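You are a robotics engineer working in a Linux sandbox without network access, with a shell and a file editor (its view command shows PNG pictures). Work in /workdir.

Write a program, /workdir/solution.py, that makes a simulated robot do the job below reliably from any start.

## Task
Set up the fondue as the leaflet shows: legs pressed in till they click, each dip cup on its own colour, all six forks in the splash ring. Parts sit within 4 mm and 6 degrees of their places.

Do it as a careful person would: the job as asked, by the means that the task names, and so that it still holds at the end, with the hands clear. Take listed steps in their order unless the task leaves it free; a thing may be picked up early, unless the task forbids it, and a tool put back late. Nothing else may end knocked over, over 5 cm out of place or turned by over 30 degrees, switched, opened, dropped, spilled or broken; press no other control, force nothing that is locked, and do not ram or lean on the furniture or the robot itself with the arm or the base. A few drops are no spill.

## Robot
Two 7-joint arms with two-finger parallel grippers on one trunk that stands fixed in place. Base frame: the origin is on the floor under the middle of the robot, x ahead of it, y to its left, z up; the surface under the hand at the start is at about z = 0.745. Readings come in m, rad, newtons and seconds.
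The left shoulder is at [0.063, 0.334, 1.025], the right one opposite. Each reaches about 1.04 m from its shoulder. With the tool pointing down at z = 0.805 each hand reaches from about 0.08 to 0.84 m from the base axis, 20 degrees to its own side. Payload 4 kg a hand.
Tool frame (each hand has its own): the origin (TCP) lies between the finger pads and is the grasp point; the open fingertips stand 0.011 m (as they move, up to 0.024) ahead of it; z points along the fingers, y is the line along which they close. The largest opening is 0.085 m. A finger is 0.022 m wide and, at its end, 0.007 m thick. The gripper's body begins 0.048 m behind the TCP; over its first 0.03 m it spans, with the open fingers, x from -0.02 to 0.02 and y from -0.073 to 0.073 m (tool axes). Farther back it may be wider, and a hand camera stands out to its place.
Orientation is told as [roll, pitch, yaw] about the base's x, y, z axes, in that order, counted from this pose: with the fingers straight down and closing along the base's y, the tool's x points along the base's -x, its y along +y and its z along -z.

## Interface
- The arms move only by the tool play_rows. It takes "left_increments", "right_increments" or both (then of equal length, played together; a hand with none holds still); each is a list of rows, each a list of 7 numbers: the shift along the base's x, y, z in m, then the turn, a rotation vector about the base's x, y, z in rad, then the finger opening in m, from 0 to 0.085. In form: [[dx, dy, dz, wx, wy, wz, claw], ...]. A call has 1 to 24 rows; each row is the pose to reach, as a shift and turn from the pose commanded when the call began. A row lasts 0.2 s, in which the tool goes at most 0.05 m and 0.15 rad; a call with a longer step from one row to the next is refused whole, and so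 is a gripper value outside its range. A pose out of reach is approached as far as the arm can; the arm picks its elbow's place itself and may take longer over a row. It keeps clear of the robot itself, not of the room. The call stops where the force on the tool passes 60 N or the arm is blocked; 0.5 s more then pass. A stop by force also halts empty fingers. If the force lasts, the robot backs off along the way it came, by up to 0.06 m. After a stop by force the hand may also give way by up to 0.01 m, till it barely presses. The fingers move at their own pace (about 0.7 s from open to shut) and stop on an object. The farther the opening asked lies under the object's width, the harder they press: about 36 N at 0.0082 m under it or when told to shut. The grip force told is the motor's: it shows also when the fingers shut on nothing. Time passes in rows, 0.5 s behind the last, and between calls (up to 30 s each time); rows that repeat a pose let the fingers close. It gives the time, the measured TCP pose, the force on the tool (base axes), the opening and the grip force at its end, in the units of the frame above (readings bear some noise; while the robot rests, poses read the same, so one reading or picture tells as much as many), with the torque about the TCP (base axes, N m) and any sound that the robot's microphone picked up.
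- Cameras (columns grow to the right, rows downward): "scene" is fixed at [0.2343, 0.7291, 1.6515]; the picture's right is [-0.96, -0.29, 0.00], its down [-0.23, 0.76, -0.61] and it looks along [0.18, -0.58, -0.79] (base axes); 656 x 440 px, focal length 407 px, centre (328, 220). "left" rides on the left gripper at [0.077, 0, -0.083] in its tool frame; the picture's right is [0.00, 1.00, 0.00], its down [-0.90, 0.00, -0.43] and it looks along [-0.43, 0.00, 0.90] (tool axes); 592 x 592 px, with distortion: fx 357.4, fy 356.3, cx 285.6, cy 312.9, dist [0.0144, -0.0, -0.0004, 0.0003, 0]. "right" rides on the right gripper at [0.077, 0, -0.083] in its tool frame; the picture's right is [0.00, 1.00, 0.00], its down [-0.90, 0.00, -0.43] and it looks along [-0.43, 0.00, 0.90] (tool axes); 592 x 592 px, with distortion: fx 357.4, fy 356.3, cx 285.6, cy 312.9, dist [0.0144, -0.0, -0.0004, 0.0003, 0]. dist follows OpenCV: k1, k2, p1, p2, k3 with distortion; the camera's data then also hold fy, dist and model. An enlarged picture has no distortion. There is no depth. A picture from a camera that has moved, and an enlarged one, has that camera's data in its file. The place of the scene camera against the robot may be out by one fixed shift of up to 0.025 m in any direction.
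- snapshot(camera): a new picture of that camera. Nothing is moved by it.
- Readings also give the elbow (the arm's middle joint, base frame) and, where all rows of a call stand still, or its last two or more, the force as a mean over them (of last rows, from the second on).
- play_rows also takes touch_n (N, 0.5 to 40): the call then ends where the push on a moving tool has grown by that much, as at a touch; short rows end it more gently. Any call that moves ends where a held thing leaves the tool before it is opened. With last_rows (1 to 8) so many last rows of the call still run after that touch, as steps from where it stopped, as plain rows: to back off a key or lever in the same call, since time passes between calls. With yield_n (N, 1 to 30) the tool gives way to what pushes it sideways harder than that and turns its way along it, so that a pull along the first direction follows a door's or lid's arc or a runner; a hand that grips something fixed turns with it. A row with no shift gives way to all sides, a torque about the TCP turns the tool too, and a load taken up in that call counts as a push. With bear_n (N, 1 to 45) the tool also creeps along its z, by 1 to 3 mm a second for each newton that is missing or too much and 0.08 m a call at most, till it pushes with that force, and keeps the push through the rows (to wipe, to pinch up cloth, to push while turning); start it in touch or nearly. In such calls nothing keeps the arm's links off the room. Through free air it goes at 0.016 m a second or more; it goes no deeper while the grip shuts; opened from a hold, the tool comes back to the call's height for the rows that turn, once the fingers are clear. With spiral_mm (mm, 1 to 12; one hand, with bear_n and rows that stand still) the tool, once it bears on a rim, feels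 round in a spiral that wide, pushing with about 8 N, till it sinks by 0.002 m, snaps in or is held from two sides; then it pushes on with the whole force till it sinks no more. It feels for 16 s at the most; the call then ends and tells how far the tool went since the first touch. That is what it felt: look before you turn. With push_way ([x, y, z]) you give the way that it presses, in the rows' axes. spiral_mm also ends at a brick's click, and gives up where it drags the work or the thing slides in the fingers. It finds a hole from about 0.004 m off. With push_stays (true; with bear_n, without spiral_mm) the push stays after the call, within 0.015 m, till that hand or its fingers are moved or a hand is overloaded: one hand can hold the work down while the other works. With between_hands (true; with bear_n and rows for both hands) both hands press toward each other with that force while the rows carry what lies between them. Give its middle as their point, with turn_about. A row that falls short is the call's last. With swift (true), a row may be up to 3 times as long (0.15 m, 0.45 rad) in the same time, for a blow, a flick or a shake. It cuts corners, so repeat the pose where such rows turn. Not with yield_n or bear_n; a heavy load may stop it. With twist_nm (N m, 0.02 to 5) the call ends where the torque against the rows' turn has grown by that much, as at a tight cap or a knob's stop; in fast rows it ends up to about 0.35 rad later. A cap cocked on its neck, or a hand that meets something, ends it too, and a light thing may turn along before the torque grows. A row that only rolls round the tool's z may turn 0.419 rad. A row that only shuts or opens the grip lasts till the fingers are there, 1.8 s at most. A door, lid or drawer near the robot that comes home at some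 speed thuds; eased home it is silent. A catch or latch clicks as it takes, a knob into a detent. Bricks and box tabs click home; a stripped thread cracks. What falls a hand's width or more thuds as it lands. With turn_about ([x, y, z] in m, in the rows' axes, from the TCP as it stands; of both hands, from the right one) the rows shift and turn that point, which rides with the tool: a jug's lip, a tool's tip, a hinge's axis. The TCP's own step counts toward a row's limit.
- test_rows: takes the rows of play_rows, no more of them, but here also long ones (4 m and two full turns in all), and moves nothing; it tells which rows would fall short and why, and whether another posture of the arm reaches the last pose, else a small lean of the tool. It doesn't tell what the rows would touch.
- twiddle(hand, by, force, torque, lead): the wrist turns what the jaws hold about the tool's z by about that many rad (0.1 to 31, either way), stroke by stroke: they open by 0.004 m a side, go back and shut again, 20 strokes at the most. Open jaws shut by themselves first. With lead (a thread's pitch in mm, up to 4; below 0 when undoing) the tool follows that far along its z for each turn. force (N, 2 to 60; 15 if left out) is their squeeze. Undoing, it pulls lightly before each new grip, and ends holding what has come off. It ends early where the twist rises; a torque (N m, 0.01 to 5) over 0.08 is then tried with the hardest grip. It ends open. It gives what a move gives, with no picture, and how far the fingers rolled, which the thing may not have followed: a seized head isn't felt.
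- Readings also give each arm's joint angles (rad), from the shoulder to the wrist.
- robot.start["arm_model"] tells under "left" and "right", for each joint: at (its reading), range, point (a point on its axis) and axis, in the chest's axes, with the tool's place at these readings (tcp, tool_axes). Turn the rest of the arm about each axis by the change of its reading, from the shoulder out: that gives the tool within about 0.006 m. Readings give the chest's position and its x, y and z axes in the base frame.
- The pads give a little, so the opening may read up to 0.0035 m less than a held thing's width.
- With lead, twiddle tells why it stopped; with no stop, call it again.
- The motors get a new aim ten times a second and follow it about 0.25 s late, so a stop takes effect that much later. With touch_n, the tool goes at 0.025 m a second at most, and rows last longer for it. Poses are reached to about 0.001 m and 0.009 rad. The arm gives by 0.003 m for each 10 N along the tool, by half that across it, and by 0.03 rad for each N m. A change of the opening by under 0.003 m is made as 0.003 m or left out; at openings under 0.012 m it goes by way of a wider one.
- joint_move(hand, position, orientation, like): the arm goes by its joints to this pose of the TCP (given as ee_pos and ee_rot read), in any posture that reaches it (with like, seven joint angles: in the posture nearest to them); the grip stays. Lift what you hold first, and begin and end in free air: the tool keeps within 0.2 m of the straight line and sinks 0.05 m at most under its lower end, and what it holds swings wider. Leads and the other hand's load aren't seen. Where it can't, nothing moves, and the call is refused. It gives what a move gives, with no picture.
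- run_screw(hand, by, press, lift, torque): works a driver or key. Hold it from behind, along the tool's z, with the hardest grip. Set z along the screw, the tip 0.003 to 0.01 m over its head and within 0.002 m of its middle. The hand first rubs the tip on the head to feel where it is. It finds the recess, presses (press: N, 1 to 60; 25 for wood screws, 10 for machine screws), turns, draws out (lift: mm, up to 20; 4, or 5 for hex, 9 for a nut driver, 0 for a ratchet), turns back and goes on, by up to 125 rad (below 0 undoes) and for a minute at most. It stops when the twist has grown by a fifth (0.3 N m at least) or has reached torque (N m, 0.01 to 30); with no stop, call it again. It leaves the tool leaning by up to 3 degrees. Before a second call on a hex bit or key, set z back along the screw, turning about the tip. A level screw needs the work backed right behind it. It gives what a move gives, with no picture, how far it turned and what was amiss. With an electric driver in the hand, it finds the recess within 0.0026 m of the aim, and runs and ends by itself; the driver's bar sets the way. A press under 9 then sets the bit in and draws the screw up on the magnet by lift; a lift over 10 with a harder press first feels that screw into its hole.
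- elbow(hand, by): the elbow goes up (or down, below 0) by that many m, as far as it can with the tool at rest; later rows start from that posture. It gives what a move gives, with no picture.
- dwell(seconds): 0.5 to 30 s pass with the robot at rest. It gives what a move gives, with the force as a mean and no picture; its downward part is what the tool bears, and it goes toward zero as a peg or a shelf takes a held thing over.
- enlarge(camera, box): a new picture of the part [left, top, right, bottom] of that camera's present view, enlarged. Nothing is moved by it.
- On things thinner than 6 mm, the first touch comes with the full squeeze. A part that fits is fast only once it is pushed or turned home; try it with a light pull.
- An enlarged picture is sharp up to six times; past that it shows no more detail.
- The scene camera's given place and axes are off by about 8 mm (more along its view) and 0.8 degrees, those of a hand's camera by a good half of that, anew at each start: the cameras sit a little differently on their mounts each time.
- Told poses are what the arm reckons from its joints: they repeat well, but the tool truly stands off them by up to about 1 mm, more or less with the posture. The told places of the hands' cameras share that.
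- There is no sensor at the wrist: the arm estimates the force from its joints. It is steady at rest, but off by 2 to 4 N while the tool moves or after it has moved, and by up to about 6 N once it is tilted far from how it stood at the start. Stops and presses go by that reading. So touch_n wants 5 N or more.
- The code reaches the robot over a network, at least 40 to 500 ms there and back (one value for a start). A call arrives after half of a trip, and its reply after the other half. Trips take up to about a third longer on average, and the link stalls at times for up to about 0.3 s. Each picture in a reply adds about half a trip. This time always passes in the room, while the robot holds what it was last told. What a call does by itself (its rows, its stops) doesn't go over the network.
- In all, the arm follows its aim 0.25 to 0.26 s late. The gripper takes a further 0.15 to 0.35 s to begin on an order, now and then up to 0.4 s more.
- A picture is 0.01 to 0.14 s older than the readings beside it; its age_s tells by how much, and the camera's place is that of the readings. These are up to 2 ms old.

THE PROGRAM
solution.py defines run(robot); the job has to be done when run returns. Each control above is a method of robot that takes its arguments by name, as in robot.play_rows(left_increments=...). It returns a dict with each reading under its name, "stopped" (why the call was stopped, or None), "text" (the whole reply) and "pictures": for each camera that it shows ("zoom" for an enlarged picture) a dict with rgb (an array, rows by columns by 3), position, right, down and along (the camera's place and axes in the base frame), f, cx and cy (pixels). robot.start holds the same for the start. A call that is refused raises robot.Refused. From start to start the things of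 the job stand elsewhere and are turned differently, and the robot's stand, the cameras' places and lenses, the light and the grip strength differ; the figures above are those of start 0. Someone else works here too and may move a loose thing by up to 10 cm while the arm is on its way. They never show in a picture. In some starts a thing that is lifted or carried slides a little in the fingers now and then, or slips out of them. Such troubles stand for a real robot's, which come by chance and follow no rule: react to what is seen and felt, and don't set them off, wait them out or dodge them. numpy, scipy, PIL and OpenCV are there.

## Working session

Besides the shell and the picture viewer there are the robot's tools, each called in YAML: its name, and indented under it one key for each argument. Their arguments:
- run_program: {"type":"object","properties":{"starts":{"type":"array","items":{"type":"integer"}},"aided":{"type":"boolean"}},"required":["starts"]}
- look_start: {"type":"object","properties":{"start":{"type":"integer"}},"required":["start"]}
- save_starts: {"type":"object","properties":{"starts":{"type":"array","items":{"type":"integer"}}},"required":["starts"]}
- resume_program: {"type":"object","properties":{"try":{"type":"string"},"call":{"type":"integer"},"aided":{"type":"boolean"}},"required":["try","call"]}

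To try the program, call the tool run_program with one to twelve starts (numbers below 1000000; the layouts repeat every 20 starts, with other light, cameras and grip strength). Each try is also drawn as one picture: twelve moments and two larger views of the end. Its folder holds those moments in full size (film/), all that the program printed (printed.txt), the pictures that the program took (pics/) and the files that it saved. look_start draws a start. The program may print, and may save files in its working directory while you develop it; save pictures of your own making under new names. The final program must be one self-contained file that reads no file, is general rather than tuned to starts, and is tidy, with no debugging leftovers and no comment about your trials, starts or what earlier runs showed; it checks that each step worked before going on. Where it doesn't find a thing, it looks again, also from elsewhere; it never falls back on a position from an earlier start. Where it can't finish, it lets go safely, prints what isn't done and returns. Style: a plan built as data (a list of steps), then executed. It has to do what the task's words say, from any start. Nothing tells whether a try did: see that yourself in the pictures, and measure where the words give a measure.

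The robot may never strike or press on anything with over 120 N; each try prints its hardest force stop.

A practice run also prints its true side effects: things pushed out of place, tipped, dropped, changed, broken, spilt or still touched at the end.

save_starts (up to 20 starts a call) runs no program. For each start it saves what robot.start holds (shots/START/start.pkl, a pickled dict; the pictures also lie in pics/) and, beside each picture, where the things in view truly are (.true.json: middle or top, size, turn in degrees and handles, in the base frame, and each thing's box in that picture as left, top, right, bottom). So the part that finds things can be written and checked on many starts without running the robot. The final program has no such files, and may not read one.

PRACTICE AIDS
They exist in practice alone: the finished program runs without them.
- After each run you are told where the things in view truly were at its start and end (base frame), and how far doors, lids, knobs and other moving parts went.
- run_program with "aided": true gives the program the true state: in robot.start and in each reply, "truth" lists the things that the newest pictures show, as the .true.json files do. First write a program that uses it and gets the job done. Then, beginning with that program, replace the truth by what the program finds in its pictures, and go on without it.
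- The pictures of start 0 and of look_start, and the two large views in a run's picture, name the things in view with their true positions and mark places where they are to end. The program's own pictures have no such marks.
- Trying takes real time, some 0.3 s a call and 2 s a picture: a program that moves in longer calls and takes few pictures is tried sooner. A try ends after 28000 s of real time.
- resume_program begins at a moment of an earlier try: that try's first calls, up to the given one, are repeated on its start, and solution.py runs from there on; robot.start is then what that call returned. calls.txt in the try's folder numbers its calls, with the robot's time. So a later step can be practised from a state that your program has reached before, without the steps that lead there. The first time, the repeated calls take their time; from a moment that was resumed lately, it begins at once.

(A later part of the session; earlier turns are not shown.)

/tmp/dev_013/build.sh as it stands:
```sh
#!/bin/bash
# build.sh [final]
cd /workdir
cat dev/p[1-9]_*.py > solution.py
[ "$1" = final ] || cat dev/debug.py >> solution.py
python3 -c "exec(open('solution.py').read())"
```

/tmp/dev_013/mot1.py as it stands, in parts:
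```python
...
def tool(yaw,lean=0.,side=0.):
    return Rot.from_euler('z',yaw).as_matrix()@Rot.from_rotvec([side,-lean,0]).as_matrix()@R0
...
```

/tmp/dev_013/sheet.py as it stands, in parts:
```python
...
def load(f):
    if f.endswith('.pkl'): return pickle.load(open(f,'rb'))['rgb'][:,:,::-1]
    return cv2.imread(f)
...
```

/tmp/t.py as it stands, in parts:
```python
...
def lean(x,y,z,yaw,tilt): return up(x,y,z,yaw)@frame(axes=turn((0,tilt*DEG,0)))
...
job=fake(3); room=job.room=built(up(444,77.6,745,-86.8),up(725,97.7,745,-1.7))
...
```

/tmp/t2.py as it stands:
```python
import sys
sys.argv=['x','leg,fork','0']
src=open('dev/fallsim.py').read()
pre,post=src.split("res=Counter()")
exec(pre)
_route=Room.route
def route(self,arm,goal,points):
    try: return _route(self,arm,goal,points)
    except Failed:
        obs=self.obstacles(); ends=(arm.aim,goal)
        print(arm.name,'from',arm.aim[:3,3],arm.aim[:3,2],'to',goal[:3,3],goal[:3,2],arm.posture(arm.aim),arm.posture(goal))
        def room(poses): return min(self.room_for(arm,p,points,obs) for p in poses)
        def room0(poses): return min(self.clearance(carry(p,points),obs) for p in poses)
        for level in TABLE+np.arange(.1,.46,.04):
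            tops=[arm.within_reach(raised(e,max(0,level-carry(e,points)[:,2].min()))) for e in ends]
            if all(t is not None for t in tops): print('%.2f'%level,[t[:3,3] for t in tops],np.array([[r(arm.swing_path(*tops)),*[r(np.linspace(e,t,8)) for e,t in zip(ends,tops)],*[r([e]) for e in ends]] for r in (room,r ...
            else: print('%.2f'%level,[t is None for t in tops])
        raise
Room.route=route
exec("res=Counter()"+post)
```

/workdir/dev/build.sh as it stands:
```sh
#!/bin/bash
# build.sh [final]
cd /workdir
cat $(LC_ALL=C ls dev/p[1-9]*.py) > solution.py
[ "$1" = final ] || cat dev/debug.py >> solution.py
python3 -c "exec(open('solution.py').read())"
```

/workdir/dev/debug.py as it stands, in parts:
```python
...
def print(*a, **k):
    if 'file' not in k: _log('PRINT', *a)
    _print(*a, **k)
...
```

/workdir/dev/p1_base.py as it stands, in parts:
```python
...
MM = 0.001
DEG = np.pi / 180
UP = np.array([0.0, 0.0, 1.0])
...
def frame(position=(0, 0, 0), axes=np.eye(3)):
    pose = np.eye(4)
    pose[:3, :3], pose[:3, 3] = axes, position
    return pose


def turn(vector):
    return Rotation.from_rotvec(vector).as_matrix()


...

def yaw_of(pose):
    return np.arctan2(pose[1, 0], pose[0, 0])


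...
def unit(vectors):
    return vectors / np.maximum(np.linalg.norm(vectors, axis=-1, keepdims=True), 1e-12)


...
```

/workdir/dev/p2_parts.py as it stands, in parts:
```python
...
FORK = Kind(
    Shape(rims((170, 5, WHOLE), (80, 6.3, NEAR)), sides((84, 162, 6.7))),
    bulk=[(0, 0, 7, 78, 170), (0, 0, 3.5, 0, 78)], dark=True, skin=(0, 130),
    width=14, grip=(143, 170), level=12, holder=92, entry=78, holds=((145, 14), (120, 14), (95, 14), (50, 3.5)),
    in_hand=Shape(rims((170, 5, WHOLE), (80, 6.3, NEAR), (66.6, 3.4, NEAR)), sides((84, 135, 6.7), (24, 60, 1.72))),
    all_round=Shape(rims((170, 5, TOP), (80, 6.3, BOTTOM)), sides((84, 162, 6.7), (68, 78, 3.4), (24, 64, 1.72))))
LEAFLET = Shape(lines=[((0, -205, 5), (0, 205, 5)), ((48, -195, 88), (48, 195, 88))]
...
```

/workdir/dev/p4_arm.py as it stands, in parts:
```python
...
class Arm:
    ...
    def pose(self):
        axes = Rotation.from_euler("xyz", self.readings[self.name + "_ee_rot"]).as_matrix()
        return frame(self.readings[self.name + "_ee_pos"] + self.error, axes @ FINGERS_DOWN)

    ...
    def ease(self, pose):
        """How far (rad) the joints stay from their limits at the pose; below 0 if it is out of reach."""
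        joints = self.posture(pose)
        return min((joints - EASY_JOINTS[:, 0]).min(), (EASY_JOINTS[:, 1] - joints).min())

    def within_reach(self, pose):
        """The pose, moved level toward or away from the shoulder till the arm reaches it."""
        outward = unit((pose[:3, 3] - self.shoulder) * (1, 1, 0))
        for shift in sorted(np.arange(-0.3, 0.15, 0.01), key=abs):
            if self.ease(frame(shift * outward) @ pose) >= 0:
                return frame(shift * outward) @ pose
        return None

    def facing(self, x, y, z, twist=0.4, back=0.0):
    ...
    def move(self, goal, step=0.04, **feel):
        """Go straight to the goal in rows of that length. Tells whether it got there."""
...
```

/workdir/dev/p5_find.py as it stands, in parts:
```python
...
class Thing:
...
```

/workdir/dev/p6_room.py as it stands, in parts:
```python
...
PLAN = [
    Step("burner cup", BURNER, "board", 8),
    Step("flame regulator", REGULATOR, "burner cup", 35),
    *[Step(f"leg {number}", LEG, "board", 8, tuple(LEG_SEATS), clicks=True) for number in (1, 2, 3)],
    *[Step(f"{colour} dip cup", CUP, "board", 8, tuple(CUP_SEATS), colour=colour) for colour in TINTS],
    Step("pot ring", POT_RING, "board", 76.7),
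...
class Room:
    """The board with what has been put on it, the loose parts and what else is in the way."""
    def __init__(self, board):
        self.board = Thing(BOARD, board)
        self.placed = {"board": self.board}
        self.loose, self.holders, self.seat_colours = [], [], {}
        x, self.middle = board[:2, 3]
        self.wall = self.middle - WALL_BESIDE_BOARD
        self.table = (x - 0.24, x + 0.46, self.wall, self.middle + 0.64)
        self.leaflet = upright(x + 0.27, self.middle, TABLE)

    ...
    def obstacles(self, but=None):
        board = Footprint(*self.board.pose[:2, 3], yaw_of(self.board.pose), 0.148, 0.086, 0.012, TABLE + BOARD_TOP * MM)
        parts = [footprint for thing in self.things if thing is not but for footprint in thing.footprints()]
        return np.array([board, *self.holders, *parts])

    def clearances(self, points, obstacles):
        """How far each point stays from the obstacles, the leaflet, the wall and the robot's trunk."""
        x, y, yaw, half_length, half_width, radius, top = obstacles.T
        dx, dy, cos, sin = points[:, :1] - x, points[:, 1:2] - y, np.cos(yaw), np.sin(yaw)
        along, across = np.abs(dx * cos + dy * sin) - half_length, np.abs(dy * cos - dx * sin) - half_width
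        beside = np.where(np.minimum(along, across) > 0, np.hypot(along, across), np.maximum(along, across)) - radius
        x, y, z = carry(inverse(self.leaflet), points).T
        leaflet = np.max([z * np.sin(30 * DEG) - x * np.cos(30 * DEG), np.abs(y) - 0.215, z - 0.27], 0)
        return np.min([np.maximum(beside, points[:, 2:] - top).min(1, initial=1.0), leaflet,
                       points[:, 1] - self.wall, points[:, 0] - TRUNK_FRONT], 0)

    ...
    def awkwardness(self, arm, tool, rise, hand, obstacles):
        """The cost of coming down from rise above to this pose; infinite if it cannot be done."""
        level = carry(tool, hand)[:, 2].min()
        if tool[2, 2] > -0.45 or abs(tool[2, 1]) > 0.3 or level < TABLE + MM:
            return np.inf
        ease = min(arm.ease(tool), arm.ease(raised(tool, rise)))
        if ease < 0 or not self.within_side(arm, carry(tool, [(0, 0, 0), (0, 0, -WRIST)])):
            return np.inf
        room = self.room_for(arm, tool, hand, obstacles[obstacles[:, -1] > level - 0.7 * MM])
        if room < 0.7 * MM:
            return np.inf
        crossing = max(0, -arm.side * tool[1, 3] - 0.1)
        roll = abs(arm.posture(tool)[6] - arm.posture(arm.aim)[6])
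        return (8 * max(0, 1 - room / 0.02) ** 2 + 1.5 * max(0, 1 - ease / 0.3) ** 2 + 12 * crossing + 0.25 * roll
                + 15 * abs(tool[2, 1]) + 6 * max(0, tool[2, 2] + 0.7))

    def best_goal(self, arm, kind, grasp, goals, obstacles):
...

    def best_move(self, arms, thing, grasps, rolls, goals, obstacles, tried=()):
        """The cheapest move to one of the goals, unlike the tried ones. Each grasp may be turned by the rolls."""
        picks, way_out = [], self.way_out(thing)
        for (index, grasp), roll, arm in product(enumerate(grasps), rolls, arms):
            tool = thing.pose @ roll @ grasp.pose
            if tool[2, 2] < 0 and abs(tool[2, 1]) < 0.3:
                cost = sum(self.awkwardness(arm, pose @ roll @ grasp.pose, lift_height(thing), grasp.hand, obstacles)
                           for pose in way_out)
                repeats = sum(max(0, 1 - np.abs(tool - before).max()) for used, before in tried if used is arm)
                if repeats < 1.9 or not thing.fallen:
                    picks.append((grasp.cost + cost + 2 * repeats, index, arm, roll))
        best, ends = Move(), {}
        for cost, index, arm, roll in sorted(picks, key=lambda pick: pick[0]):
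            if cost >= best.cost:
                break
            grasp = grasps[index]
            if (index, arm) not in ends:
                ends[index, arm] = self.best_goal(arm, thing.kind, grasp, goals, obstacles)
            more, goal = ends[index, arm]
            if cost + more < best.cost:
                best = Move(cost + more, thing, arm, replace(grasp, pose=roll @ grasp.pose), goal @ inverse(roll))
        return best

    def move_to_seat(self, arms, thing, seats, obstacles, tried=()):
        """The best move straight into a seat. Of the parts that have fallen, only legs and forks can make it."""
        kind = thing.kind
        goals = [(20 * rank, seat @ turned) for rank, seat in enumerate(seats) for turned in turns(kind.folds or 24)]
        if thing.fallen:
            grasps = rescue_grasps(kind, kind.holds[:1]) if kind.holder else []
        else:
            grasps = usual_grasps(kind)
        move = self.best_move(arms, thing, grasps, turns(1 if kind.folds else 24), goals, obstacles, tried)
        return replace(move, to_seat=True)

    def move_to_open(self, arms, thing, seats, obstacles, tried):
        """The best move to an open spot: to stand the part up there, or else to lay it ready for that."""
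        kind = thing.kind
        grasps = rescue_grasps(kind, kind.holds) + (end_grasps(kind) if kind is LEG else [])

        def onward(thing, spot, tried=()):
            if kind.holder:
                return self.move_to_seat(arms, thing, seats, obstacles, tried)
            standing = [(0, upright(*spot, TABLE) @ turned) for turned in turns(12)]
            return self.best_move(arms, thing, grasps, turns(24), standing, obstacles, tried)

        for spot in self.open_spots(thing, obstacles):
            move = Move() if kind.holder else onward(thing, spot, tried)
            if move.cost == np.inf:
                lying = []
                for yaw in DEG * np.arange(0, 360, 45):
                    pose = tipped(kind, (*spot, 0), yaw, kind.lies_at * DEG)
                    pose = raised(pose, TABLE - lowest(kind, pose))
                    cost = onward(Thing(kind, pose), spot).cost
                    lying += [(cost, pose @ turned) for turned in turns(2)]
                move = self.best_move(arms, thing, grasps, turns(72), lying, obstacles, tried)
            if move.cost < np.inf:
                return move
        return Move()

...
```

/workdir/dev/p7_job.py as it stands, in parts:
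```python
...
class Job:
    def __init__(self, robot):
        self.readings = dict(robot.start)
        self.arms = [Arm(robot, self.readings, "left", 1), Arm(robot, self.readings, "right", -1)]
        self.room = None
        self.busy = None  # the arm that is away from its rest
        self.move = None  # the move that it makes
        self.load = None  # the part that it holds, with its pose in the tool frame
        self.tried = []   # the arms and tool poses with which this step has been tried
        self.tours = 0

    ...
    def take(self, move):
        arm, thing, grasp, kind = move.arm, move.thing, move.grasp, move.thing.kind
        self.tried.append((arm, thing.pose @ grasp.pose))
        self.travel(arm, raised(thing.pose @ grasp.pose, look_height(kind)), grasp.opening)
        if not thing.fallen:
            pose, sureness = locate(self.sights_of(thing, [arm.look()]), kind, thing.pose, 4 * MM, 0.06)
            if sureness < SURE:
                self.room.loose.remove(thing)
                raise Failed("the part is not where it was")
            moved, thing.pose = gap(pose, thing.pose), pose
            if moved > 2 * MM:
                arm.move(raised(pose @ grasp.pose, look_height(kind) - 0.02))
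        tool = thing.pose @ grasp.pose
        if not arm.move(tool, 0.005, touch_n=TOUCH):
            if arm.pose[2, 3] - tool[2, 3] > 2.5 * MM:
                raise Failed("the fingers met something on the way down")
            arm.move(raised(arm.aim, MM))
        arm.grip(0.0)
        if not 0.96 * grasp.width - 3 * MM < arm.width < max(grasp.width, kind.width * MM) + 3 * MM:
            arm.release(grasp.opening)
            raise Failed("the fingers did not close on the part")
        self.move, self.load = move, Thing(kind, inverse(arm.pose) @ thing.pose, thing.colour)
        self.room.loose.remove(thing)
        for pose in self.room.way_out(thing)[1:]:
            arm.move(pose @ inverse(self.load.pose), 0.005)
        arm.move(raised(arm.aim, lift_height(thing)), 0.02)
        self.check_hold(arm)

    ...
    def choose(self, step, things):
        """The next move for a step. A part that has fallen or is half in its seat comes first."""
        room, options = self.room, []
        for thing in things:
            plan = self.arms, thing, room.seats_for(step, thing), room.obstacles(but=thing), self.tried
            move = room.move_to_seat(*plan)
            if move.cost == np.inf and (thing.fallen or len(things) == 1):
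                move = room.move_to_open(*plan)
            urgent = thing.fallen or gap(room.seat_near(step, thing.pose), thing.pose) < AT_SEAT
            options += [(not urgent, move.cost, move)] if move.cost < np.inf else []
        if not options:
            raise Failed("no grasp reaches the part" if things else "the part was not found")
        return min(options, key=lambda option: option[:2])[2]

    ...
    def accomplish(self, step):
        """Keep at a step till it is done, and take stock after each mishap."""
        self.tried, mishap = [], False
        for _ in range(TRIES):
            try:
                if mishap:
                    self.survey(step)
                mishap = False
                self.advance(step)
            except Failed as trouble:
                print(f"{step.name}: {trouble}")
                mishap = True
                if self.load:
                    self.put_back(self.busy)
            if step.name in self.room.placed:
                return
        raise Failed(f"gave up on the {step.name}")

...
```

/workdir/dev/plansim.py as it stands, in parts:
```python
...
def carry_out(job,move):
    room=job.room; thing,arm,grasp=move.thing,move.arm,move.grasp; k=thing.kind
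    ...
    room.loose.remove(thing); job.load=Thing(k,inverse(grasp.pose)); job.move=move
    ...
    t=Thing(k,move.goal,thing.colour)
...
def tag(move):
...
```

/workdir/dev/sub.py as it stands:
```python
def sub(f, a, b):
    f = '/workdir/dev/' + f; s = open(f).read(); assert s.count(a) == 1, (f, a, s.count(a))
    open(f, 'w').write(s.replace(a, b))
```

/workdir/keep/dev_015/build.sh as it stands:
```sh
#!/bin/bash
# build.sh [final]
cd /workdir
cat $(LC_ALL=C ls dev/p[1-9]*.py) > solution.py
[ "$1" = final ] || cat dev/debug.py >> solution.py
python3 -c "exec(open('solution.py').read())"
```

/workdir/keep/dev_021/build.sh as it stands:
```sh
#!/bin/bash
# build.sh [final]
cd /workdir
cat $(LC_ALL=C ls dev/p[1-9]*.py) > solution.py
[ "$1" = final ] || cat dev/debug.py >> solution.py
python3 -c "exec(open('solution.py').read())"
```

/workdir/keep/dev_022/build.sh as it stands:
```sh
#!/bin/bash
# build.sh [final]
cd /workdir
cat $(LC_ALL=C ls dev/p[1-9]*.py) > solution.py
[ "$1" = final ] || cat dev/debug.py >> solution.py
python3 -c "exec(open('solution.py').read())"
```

```bash
cd /workdir && grep -E 'STEP|PRINT|let go| load ' runs/026_start3/log.txt | cut -c1-200; grep -B4 -m2 'PRINT' runs/026_start3/log.txt | cut -c1-150
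```

```text
1041.7 c33 STEP fork 5 0.8s [717.6 -90.1 752.5] yaw -54.9 tilt 90.5 left cost 5.7 lean 1->0 w 14 OPEN [396.3 465.3 751.3] yaw -45.0 tilt 90.0
1072.0 c44    load 0.80 0.67 slid [ 0.8 -0.4 -0.9] turned deg [ 0.1 -0.3  0.2] foot [ 0.7  0.1 -0.2] [16, 17]
1078.7 c46    let go at [396.2 465.1 751.6] yaw 13.7 tilt 89.9 level 6.6
1115.5 c58 STEP fork 5 0.1s [396.4 464.7 750. ] yaw -44.8 tilt 89.3 left cost 4.4 lean 44->45 w 14 seat [446.5  31.5 843.5] yaw -131.7 tilt 0.0
1130.7 c64 PRINT fork 5: there is no free way for the hand
1132.9 c68    load 0.88 0.86 slid [ 1.5 -0.3 -1.2] turned deg [-0.1 -0.9  0.1] foot [-0.4  0.1  0.3] [22, 23]
1139.4 c70    let go at [396.5 465.2 752.4] yaw -58.6 tilt 89.5 level 7.4
1207.9 c100 STEP fork 5 0.1s [396.5 464.9 749.9] yaw -44.7 tilt 89.3 left cost 5.2 lean 44->45 w 14 seat [446.5  31.7 843.5] yaw -131.8 tilt 0.0
1226.1 c106 PRINT fork 5: there is no free way for the hand
1228.1 c110    load 0.51 0.52 slid [-0.2  0.2 -0.6] turned deg [ 0.2 -1.8  0.2] foot [-3.9 -0.6 -3.9] [36, 37]
1234.8 c112    let go at [397.1 465.7 751.4] yaw -12.8 tilt 89.7 level 6.4
1292.8 c142 STEP fork 5 0.1s [397.4 465.4 751.6] yaw 135.0 tilt 90.0 left cost 6.4 lean 45->45 w 14 seat [446.5  31.4 843.5] yaw -131.8 tilt 0.0
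1307.5 c148 PRINT fork 5: there is no free way for the hand
1309.6 c152    load 0.89 0.85 slid [ 1.1 -0.4 -0.8] turned deg [-0.1 -0.8  0.2] foot [-0.6  0.3  0.7] [50, 51]
1316.3 c154    let go at [397.6 465.6 752.5] yaw 3.7 tilt 89.9 level 7.5
1383.1 c184 STEP fork 5 0.1s [397.6 465.5 749.9] yaw -44.9 tilt 89.3 left cost 7.2 lean 44->45 w 14 seat [446.6  31.4 843.5] yaw -131.7 tilt 0.0
1401.4 c190 PRINT fork 5: there is no free way for the hand
1403.4 c194    load 0.31 0.47 slid [-0.7  0.1  2.6] turned deg [-0.2  4.6 -0.1] foot [ 9.1  0.7 10.4] [64, 65]
1410.2 c196    let go at [398.4 465.1 746.6] yaw -41.0 tilt 88.5 level 1.6
1472.2 c226 STEP fork 5 0.8s [398.9 464.5 750.3] yaw -45.3 tilt 89.6 left cost 6.5 lean 0->0 w 14 OPEN [396.3 465.3 751.3] yaw -45.0 tilt 90.0
1488.3 c236    load 0.78 0.65 slid [ 0.5  0.  -0.8] turned deg [0.  0.3 0. ] foot [ 0.5  0.1 -1.6] [78, 79]
1495.0 c238    let go at [395.9 464.8 751.8] yaw -104.8 tilt 90.0 level 6.8
1532.0 c250 STEP fork 5 0.9s [396.2 464.4 750.2] yaw -44.6 tilt 89.3 left cost 7.8 lean 46->45 w 14 OPEN [396.3 465.3 751.3] yaw -45.0 tilt 90.0
1550.7 c260    load 0.55 0.59 slid [-1.3 -0.4 -1.1] turned deg [-0.  -0.1  0. ] foot [-1.2 -0.3 -0.9] [84, 85]
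1557.3 c262    let go at [396.4 465.  752.8] yaw -90.8 tilt 89.9 level 7.8
1589.3 c274 STEP fork 5 1.0s [397.1 466.  751.2] yaw -45.5 tilt 89.8 left cost 8.2 lean 0->0 w 14 OPEN [484.  253.6 751.3] yaw 90.0 tilt 90.0
1617.9 c284    load 0.79 0.78 slid [-0.3 -0.5  0.1] turned deg [ 0.  -0.6 -0.1] foot [-0.4 -0.2 -1.4] [90, 91]
1624.6 c286    let go at [484.  253.4 751.9] yaw -86.7 tilt 90.2 level 6.9
1659.2 c298 STEP fork 5 0.1s [483.9 253.5 751.7] yaw -90.3 tilt 90.0 left cost 5.5 lean 45->45 w 14 seat [446.7  31.7 843.5] yaw -131.8 tilt 0.0
1673.9 c304 PRINT fork 5: there is no free way for the hand
1676.1 c308    load 0.39 0.25 slid [-0.  -0.3 -1. ] turned deg [ 0.1 -0.3  0. ] foot [-0.7 -0.6 -1.6] [96, 97]
1682.8 c310    let go at [483.5 253.6 753.3] yaw -93.8 tilt 90.4 level 8.3
1685.7 c312 PRINT Stopped: gave up on the fork 5
1697.1 c314 PRINT Not done: fork 5, fork 6
1123.2 c61      . play_ l  [513.5 348.8 838.5] F [-2.9, 0.6, -0.3] w 28.3 q3 0.065 q7 -2.646 
1124.2 c62      . play_ l {'touch_n': 7} [513.1 348.7 771.4] F [-3.0, 0.1, -0.8] w 28.3 q3 0.052 q7 -2.69 
1127.7 c63      . play_ l  [513.3 348.7 771.7] F [-2.2, -0.4, -1.4] w 13.2 q3 0.056 q7 -2.693 
1129.2 c64      . play_ l  [512.7 348.9 851.3] F [-1.7, 1.7, -2.4] w 13.2 q3 0.051 q7 -2.648 
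1130.7 c64 PRINT fork 5: there is no free way for the hand
--
1218.6 c103      . play_ l  [513.6 349.5 838.7] F [-1.8, 0.9, -2.3] w 28.1 q3 -0.014 q7 0.456 
1219.5 c104      . play_ l {'touch_n': 7} [513.  349.3 771.6] F [-2.1, 1.6, -0.7] w 28.1 q3 -0.012 q7 0.414 
1223.0 c105      . play_ l  [513.  349.3 771.6] F [-2.0, 1.6, -0.3] w 13.2 q3 -0.012 q7 0.414 
1224.6 c106      . play_ l  [513.  349.2 851.8] F [-3.3, -0.1, -2.3] w 13.2 q3 -0.012 q7 0.464 
1226.1 c106 PRINT fork 5: there is no free way for the hand
```

```bash
cd /workdir && cat > /tmp/t3.py <<'E'
import sys
exec(open('/tmp/t.py').read().split("t=Thing(FORK,lean(717")[0])
exec("_route=Room.route"+open('/tmp/t2.py').read().split("_route=Room.route")[1].split('exec("res')[0])
for f in (lean(397.4,465.4,751.6,135,90),lean(483.9,253.5,751.7,89.7,90)):
    t=Thing(FORK,f); room.loose=[t]
    m=job.choose(PLAN[-2],[t]); print(tag(m),m.goal[:3,3],yaw_of(m.goal)/DEG)
    try: carry_out(job,m)
    except Failed as e: print(e); job.load=None
E
python3 /tmp/t3.py | cut -c1-220
```

```text
l0>0OPEN(5) [0.48 0.43 0.75] 90.0
l45>45 [0.45 0.03 0.84] -131.79999999999998
left from [0.48 0.42 0.85] [-0.   -0.71 -0.71] to [0.46 0.05 1.11] [-0.47 -0.53 -0.71] [-0.62  0.85  0.    1.56 -0.63  1.32 -0.59] [ 0.22  0.63  0.    1.06 -0.69  1.84  2.03]
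0.84 [array([0.48, 0.42, 0.87]), array([0.46, 0.05, 1.11])] [-9.87 35.2  18.6  35.2  18.6  -9.87 35.2  18.6  35.2  18.6 ]
0.89 [array([0.48, 0.42, 0.91]), array([0.46, 0.05, 1.11])] [-4.93 35.2  18.6  35.2  18.6  -4.93 35.2  18.6  35.2  18.6 ]
0.93 [array([0.48, 0.42, 0.95]), array([0.46, 0.05, 1.11])] [ 0.21 35.2  18.6  35.2  18.6   0.21 35.2  18.6  35.2  18.6 ]
0.97 [array([0.48, 0.42, 0.99]), array([0.46, 0.05, 1.13])] [ 2.33 35.2  18.6  35.2  18.6   2.33 35.2  18.6  35.2  18.6 ]
1.00 [array([0.48, 0.42, 1.03]), array([0.46, 0.05, 1.17])] [ 2.12 35.2  18.6  35.2  18.6   2.12 35.2  18.6  35.2  18.6 ]
1.04 [False, True]
1.08 [False, True]
1.12 [False, True]
1.17 [True, True]
there is no free way for the hand
```

```bash
cd /workdir && cat > /tmp/e.py <<'E'
import sys; sys.path.insert(0,'dev')
from sub import sub
sub('p4_arm.py','''        """The pose, moved level toward or away from the shoulder till the arm reaches it."""
        outward = unit((pose[:3, 3] - self.shoulder) * (1, 1, 0))
        for shift in sorted(np.arange(-0.3, 0.15, 0.01), key=abs):
            if self.ease(frame(shift * outward) @ pose) >= 0:
                return frame(shift * outward) @ pose
        return None
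''','''        """The pose, moved toward or away from the shoulder and if need be leant less, till the arm reaches it."""
        outward, righting = unit((pose[:3, 3] - self.shoulder) * (1, 1, 0)), np.cross(UP, pose[:3, 2])
        changes = product(np.arange(-0.3, 0.15, 0.01), np.linspace(0, 1, 7))
        for shift, share in sorted(changes, key=lambda change: abs(change[0]) + 0.3 * change[1]):
            changed = frame(pose[:3, 3] + shift * outward, turn(share * righting) @ pose[:3, :3])
            if self.ease(changed) >= 0:
                return changed
        return None
''')
sub('p6_room.py','''        self.loose, self.holders, self.seat_colours = [], [], {}
''','''        self.loose, self.holders, self.seat_colours = [], [], {}
        self.tried = []  # the arms and tool poses with which the present step has been tried
''')
sub('p6_room.py','''        if room < 0.7 * MM:
            return np.inf
''','''        repeats = sum(likeness(tool, before) for used, before in self.tried if used is arm)
        if room < 0.7 * MM or repeats > 2.7:
            return np.inf
''')
sub('p6_room.py','''                + 15 * abs(tool[2, 1]) + 6 * max(0, tool[2, 2] + 0.7))
''','''                + 15 * abs(tool[2, 1]) + 6 * max(0, tool[2, 2] + 0.7) + 1.5 * repeats)
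''')
sub('p1_base.py','''def yaw_of(pose):
''','''def likeness(a, b):
    """1 for equal poses, down to 0 for poses that are 0.1 m or about 1 rad apart."""
    return max(0, 1 - np.abs((a - b) * (1, 1, 1, 10)).max())


def yaw_of(pose):
''')
sub('p6_room.py','''    def best_move(self, arms, thing, grasps, rolls, goals, obstacles, tried=()):
        """The cheapest move to one of the goals, unlike the tried ones. Each grasp may be turned by the rolls."""
''','''    def best_move(self, arms, thing, grasps, rolls, goals, obstacles):
        """The cheapest move to one of the goals. Each grasp may be turned by the rolls."""
''')
sub('p6_room.py','''                repeats = sum(max(0, 1 - np.abs(tool - before).max()) for used, before in tried if used is arm)
                if repeats < 1.9 or not thing.fallen:
                    picks.append((grasp.cost + cost + 2 * repeats, index, arm, roll))
''','''                picks.append((grasp.cost + cost, index, arm, roll))
''')
s=open('dev/p6_room.py').read()
s=s.replace('obstacles, tried=())','obstacles)').replace('obstacles, tried)','obstacles)').replace('spot, tried=())','spot)').replace('spot, tried)','spot)')
open('dev/p6_room.py','w').write(s)
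sub('p7_job.py','''        self.tried = []   # the arms and tool poses with which this step has been tried
''','')
sub('p7_job.py','''        self.tried.append((arm, thing.pose @ grasp.pose))
''','''        self.room.tried += [(arm, pose @ grasp.pose) for pose in (thing.pose, move.goal)]
''')
sub('p7_job.py','room.obstacles(but=thing), self.tried','room.obstacles(but=thing)')
sub('p7_job.py','self.tried, mishap = [], False','self.room.tried, mishap = [], False')
E
python3 /tmp/e.py; grep -n tried dev/p[1-9]*.py; python3 /tmp/t3.py | cut -c1-220; python3 -c "
import pickle;s=pickle.load(open('shots/0/start.pkl','rb'));a=s['arm_model']['left'];print([j['range'] for j in (a['joints'] if isinstance(a,dict) else a)])"
```

```text
dev/p6_room.py:132:        self.tried = []  # the arms and tool poses with which the present step has been tried
dev/p6_room.py:247:        repeats = sum(likeness(tool, before) for used, before in self.tried if used is arm)
dev/p7_job.py:237:        self.room.tried += [(arm, pose @ grasp.pose) for pose in (thing.pose, move.goal)]
dev/p7_job.py:409:        self.room.tried, mishap = [], False
l0>0OPEN(5) [0.48 0.43 0.75] 90.0
l45>45 [0.45 0.03 0.84] -131.79999999999998Traceback (most recent call last):
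  File "<string>", line 2, in <module>
    import pickle;s=pickle.load(open('shots/0/start.pkl','rb'));a=s['arm_model']['left'];print([j['range'] for j in (a['joints'] if isinstance(a,dict) else a)])
                                                                                                                     ~^^^^^^^^^^
KeyError: 'joints'
```

```bash
cd /workdir && (python3 dev/fallsim.py leg,fork $(seq 0 9) > /tmp/f0 2>&1 & python3 dev/fallsim.py leg,fork $(seq 10 19) > /tmp/f1 2>&1; wait; cat /tmp/f0 /tmp/f1 | grep -E 'FAIL|ok|!!' | grep -v 'no grasp' | cut -c1-200);  (python3 dev/plansim.py $(seq 0 9) > /tmp/p0b 2>&1 & python3 dev/plansim.py $(seq 10 19) > /tmp/p1b 2>&1; wait; diff <(cat /tmp/p0 /tmp/p1 | cut -d' ' -f1,3-) <(cat /tmp/p0b /tmp/p1b| cut -d' ' -f1,3-); cut -d' ' -f2 /tmp/p0b | tr '\n' ' ')
```

```text
[(('for', 'FAIL'), 8), (('for', 'ok'), 52), (('leg', 'FAIL'), 1), (('leg', 'ok'), 29)]
[(('for', 'FAIL'), 13), (('for', 'ok'), 47), (('leg', 'ok'), 30)]
4s 6s 6s 5s 6s 5s 5s 4s 4s 4s 
```

```bash
cd /workdir && cp dev/p2_parts.py /tmp/p2.bak && python3 - <<'E'
import sys; sys.path.insert(0,'dev')
from sub import sub
sub('p2_parts.py','''    width=14, grip=(143, 170), level=12, holder=92, entry=78, holds=((145, 14), (120, 14), (95, 14), (50, 3.5)),
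''','''    width=14, grip=(143, 170), level=12, holder=92, entry=78,
    holds=((145, 14), (120, 14), (95, 14), (162, 14), (50, 3.5), (30, 3.5)),
''')
E
(python3 dev/fallsim.py leg,fork $(seq 0 9) > /tmp/f0 2>&1 & python3 dev/fallsim.py leg,fork $(seq 10 19) > /tmp/f1 2>&1; wait; cat /tmp/f0 /tmp/f1 | grep -E 'FAIL|ok|!!' | cut -c1-200)
```

```text
    FAIL fork 6 [] no grasp reaches the part at [ 603.37 -304.95  751.3 ] tilt 90 yaw -138 clear 0 board [481.  89.] [2s]
    FAIL leg 3 [] no grasp reaches the part at [856.61 328.81 751.9 ] tilt 90 yaw -174 clear 5 board [444.  78.] [2s]
    FAIL fork 5 [] no grasp reaches the part at [ 408.07 -159.79  751.3 ] tilt 90 yaw -84 clear 11 board [371. 133.] [2s]
    FAIL fork 5 [] no grasp reaches the part at [ 467.95 -305.37  751.3 ] tilt 90 yaw 14 clear 8 board [482. -59.] [2s]
[(('for', 'FAIL'), 3), (('for', 'ok'), 57), (('leg', 'FAIL'), 1), (('leg', 'ok'), 29)]
    FAIL fork 5 [] no grasp reaches the part at [ 740.84 -153.51  751.3 ] tilt 90 yaw -111 clear 3 board [559.  60.] [2s]
    FAIL fork 2 [] no grasp reaches the part at [ 438.37 -345.97  751.3 ] tilt 90 yaw -100 clear 10 board [407. -55.] [2s]
    FAIL fork 1 [] no grasp reaches the part at [497.15 -52.18 751.3 ] tilt 90 yaw -4 clear 10 board [410. 130.] [2s]
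    FAIL fork 6 [] no grasp reaches the part at [ 558.56 -218.82  751.3 ] tilt 90 yaw -116 clear 4 board [410. 130.] [3s]
    FAIL fork 4 [] no grasp reaches the part at [ 473.8 -167.9  751.3] tilt 90 yaw 78 clear 26 board [432. 118.] [2s]
    FAIL fork 6 [] no grasp reaches the part at [ 770.46 -154.12  751.3 ] tilt 90 yaw -45 clear 5 board [432. 118.] [2s]
[(('for', 'FAIL'), 6), (('for', 'ok'), 54), (('leg', 'ok'), 30)]
```

```bash
cd /workdir && sed -i 's/(50, 3.5), (30, 3.5))/(52, 3.5), (33, 3.5))/' dev/p2_parts.py && for s in 12 16; do grep -E 'lies 4|PRINT' runs/022_start$s/log.txt | grep -B1 -m1 -E 'no grasp|not found' | cut -c1-170; done; dev/build.sh; python3 dev/mkresume.py 022_start3 483 2>/dev/null
```

```text
1321.5 c624    lies 4 views 183 1.6s [ 477.  -221.2  751.4] -> [ 478.3 -220.7  751.8] yaw -45 tilt 90.2 sure 0.81 [183, 184, 185, 186]
1363.5 c640 PRINT fork 6: no grasp reaches the part
1465.7 c690    lies 4 views 206 1.7s [ 670.4 -248.9  750.9] -> [ 671.5 -249.5  751.2] yaw -90 tilt 90.3 sure 0.73 [206, 207, 208, 209]
1508.9 c708 PRINT fork 6: no grasp reaches the part
```

resume_program:
  try: "022_start3"
  call: 483
  aided: true

```text
start 3: the program ran to its end; ended at 1184 s after 93 calls; force stops 0; side effects: none; picture: runs/027_start3/film.png
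truly, at the start (base frame, m): fondue board middle [0.444, 0.078, 0.755], turned -87.0 degrees; burner cup middle [0.323, 0.3, 0.762], turned -92.0 degrees; flame regulator middle [0.418, 0.319, 0.756], turned -163.0 degrees; pot ring middle [0.362, 0.532, 0.751], turned -176.0 degrees; fondue pot middle [0.394, -0.297, 0.787], turned -117.0 degrees; splash ring middle [0.549, 0.448, 0.756], turned 0.0 degrees; fondue fork middle [0.544, -0.183, 0.842], turned -93.0 degrees; fondue fork middle [0.541, -0.228, 0.842], turned -93.0 degrees; fondue fork middle [0.539, -0.273, 0.842], turned -93.0 degrees; fondue fork middle [0.594, -0.186, 0.842], turned -93.0 degrees; fondue fork middle [0.591, -0.231, 0.842], turned -93.0 degrees; fondue fork middle [0.589, -0.276, 0.842], turned -93.0 degrees; green dip cup middle [0.639, 0.025, 0.765], turned 48.0 degrees; yellow dip cup middle [0.654, -0.08, 0.765], turned -59.0 degrees; blue dip cup middle [0.631, 0.184, 0.765], turned -33.0 degrees; white dip cup middle [0.686, -0.257, 0.765], turned -173.0 degrees
truly, at the end (base frame, m): fondue board middle [0.444, 0.078, 0.755], turned -87.0 degrees; burner cup middle [0.444, 0.078, 0.77], turned 84.0 degrees; flame regulator middle [0.445, 0.078, 0.79], turned 123.0 degrees; pot ring middle [0.438, 0.066, 0.827], turned 153.0 degrees; fondue pot middle [0.46, 0.041, 0.869], turned -67.0 degrees; splash ring middle [0.445, 0.078, 0.916], turned -27.0 degrees; fondue fork middle [0.407, 0.053, 0.928], turned -117.0 degrees; fondue fork middle [0.483, 0.103, 0.928], turned -15.0 degrees; fondue fork middle [0.442, 0.123, 0.928], turned -30.0 degrees; fondue fork middle [0.593, -0.187, 0.842], turned -67.0 degrees; fondue fork middle [0.447, 0.031, 0.928], turned 63.0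 degrees; green dip cup middle [0.387, 0.196, 0.773], turned 126.0 degrees; yellow dip cup middle [0.402, -0.048, 0.773], turned -100.0 degrees; blue dip cup middle [0.487, 0.202, 0.773], turned -29.0 degrees; white dip cup middle [0.501, -0.04, 0.773], turned -7.0 degrees; stand leg middle [0.402, 0.141, 0.793], turned -106.0 degrees
Not done: fork 6
```

```bash
cd /workdir && grep -E 'lies 4|PRINT|STEP|let go' runs/022_start12/log.txt | awk '$1>1320 && $1<1480' | cut -c1-150;  grep -E 'lies 4|PRINT|STEP|let go' runs/022_start16/log.txt | awk '$1>1460 && $1<1620' | cut -c1-150
```

```text
1321.5 c624    lies 4 views 183 1.6s [ 477.  -221.2  751.4] -> [ 478.3 -220.7  751.8] yaw -45 tilt 90.2 sure 0.81 [183, 184, 185, 186]
1321.5 c624 STEP fork 5 5.1s [ 566.  -308.4  752.1] yaw -45.0 tilt 90.2 right cost 4.9 lean 45->45 w 14 seat [599.4  37.5 843.5] yaw 14.8 tilt 0.0
1360.9 c637    let go at [600.6  38.  845.7] yaw 15.2 tilt 0.4 level 100.7
1363.5 c640 PRINT fork 6: no grasp reaches the part
1424.8 c670    lies 4 views 198 1.2s [545.7 -29.6 774.5] -> [547.2 -30.3 770.2] yaw -69 tilt 91.7 sure 0.65 [198, 199, 200]
1424.8 c670 PRINT fork 6: no grasp reaches the part
1465.7 c690    lies 4 views 206 1.7s [ 670.4 -248.9  750.9] -> [ 671.5 -249.5  751.2] yaw -90 tilt 90.3 sure 0.73 [206, 207, 208, 209]
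1465.7 c690 STEP fork 5 2.1s [ 672.4 -373.5  751.9] yaw -89.6 tilt 90.3 right cost 5.2 lean 45->45 w 14 seat [369.9 107.1 843.5] yaw 44.7 tilt 0.0
1506.3 c705    let go at [370.1 107.6 843.2] yaw 44.8 tilt 0.3 level 98.2
1508.9 c708 PRINT fork 6: no grasp reaches the part
1564.5 c739    lies 4 views 221 1.6s [524.9  67.1 751.6] -> [524.9  67.3 751.5] yaw 88 tilt 90.0 sure 0.59 [221, 222, 223, 224]
1564.5 c739 PRINT fork 6: no grasp reaches the part
```

```bash
cd /workdir && dev/build.sh && cat dev/p[1-9]*.py | awk 'length>120' ; tail -3 solution.py | cut -c1-80
```

```text
    except Exception:
        import traceback; _log(traceback.format_exc()); raise
    import resource; _log('peak MB', resource.getrusage(resource.RUSAGE_SELF).ru
```

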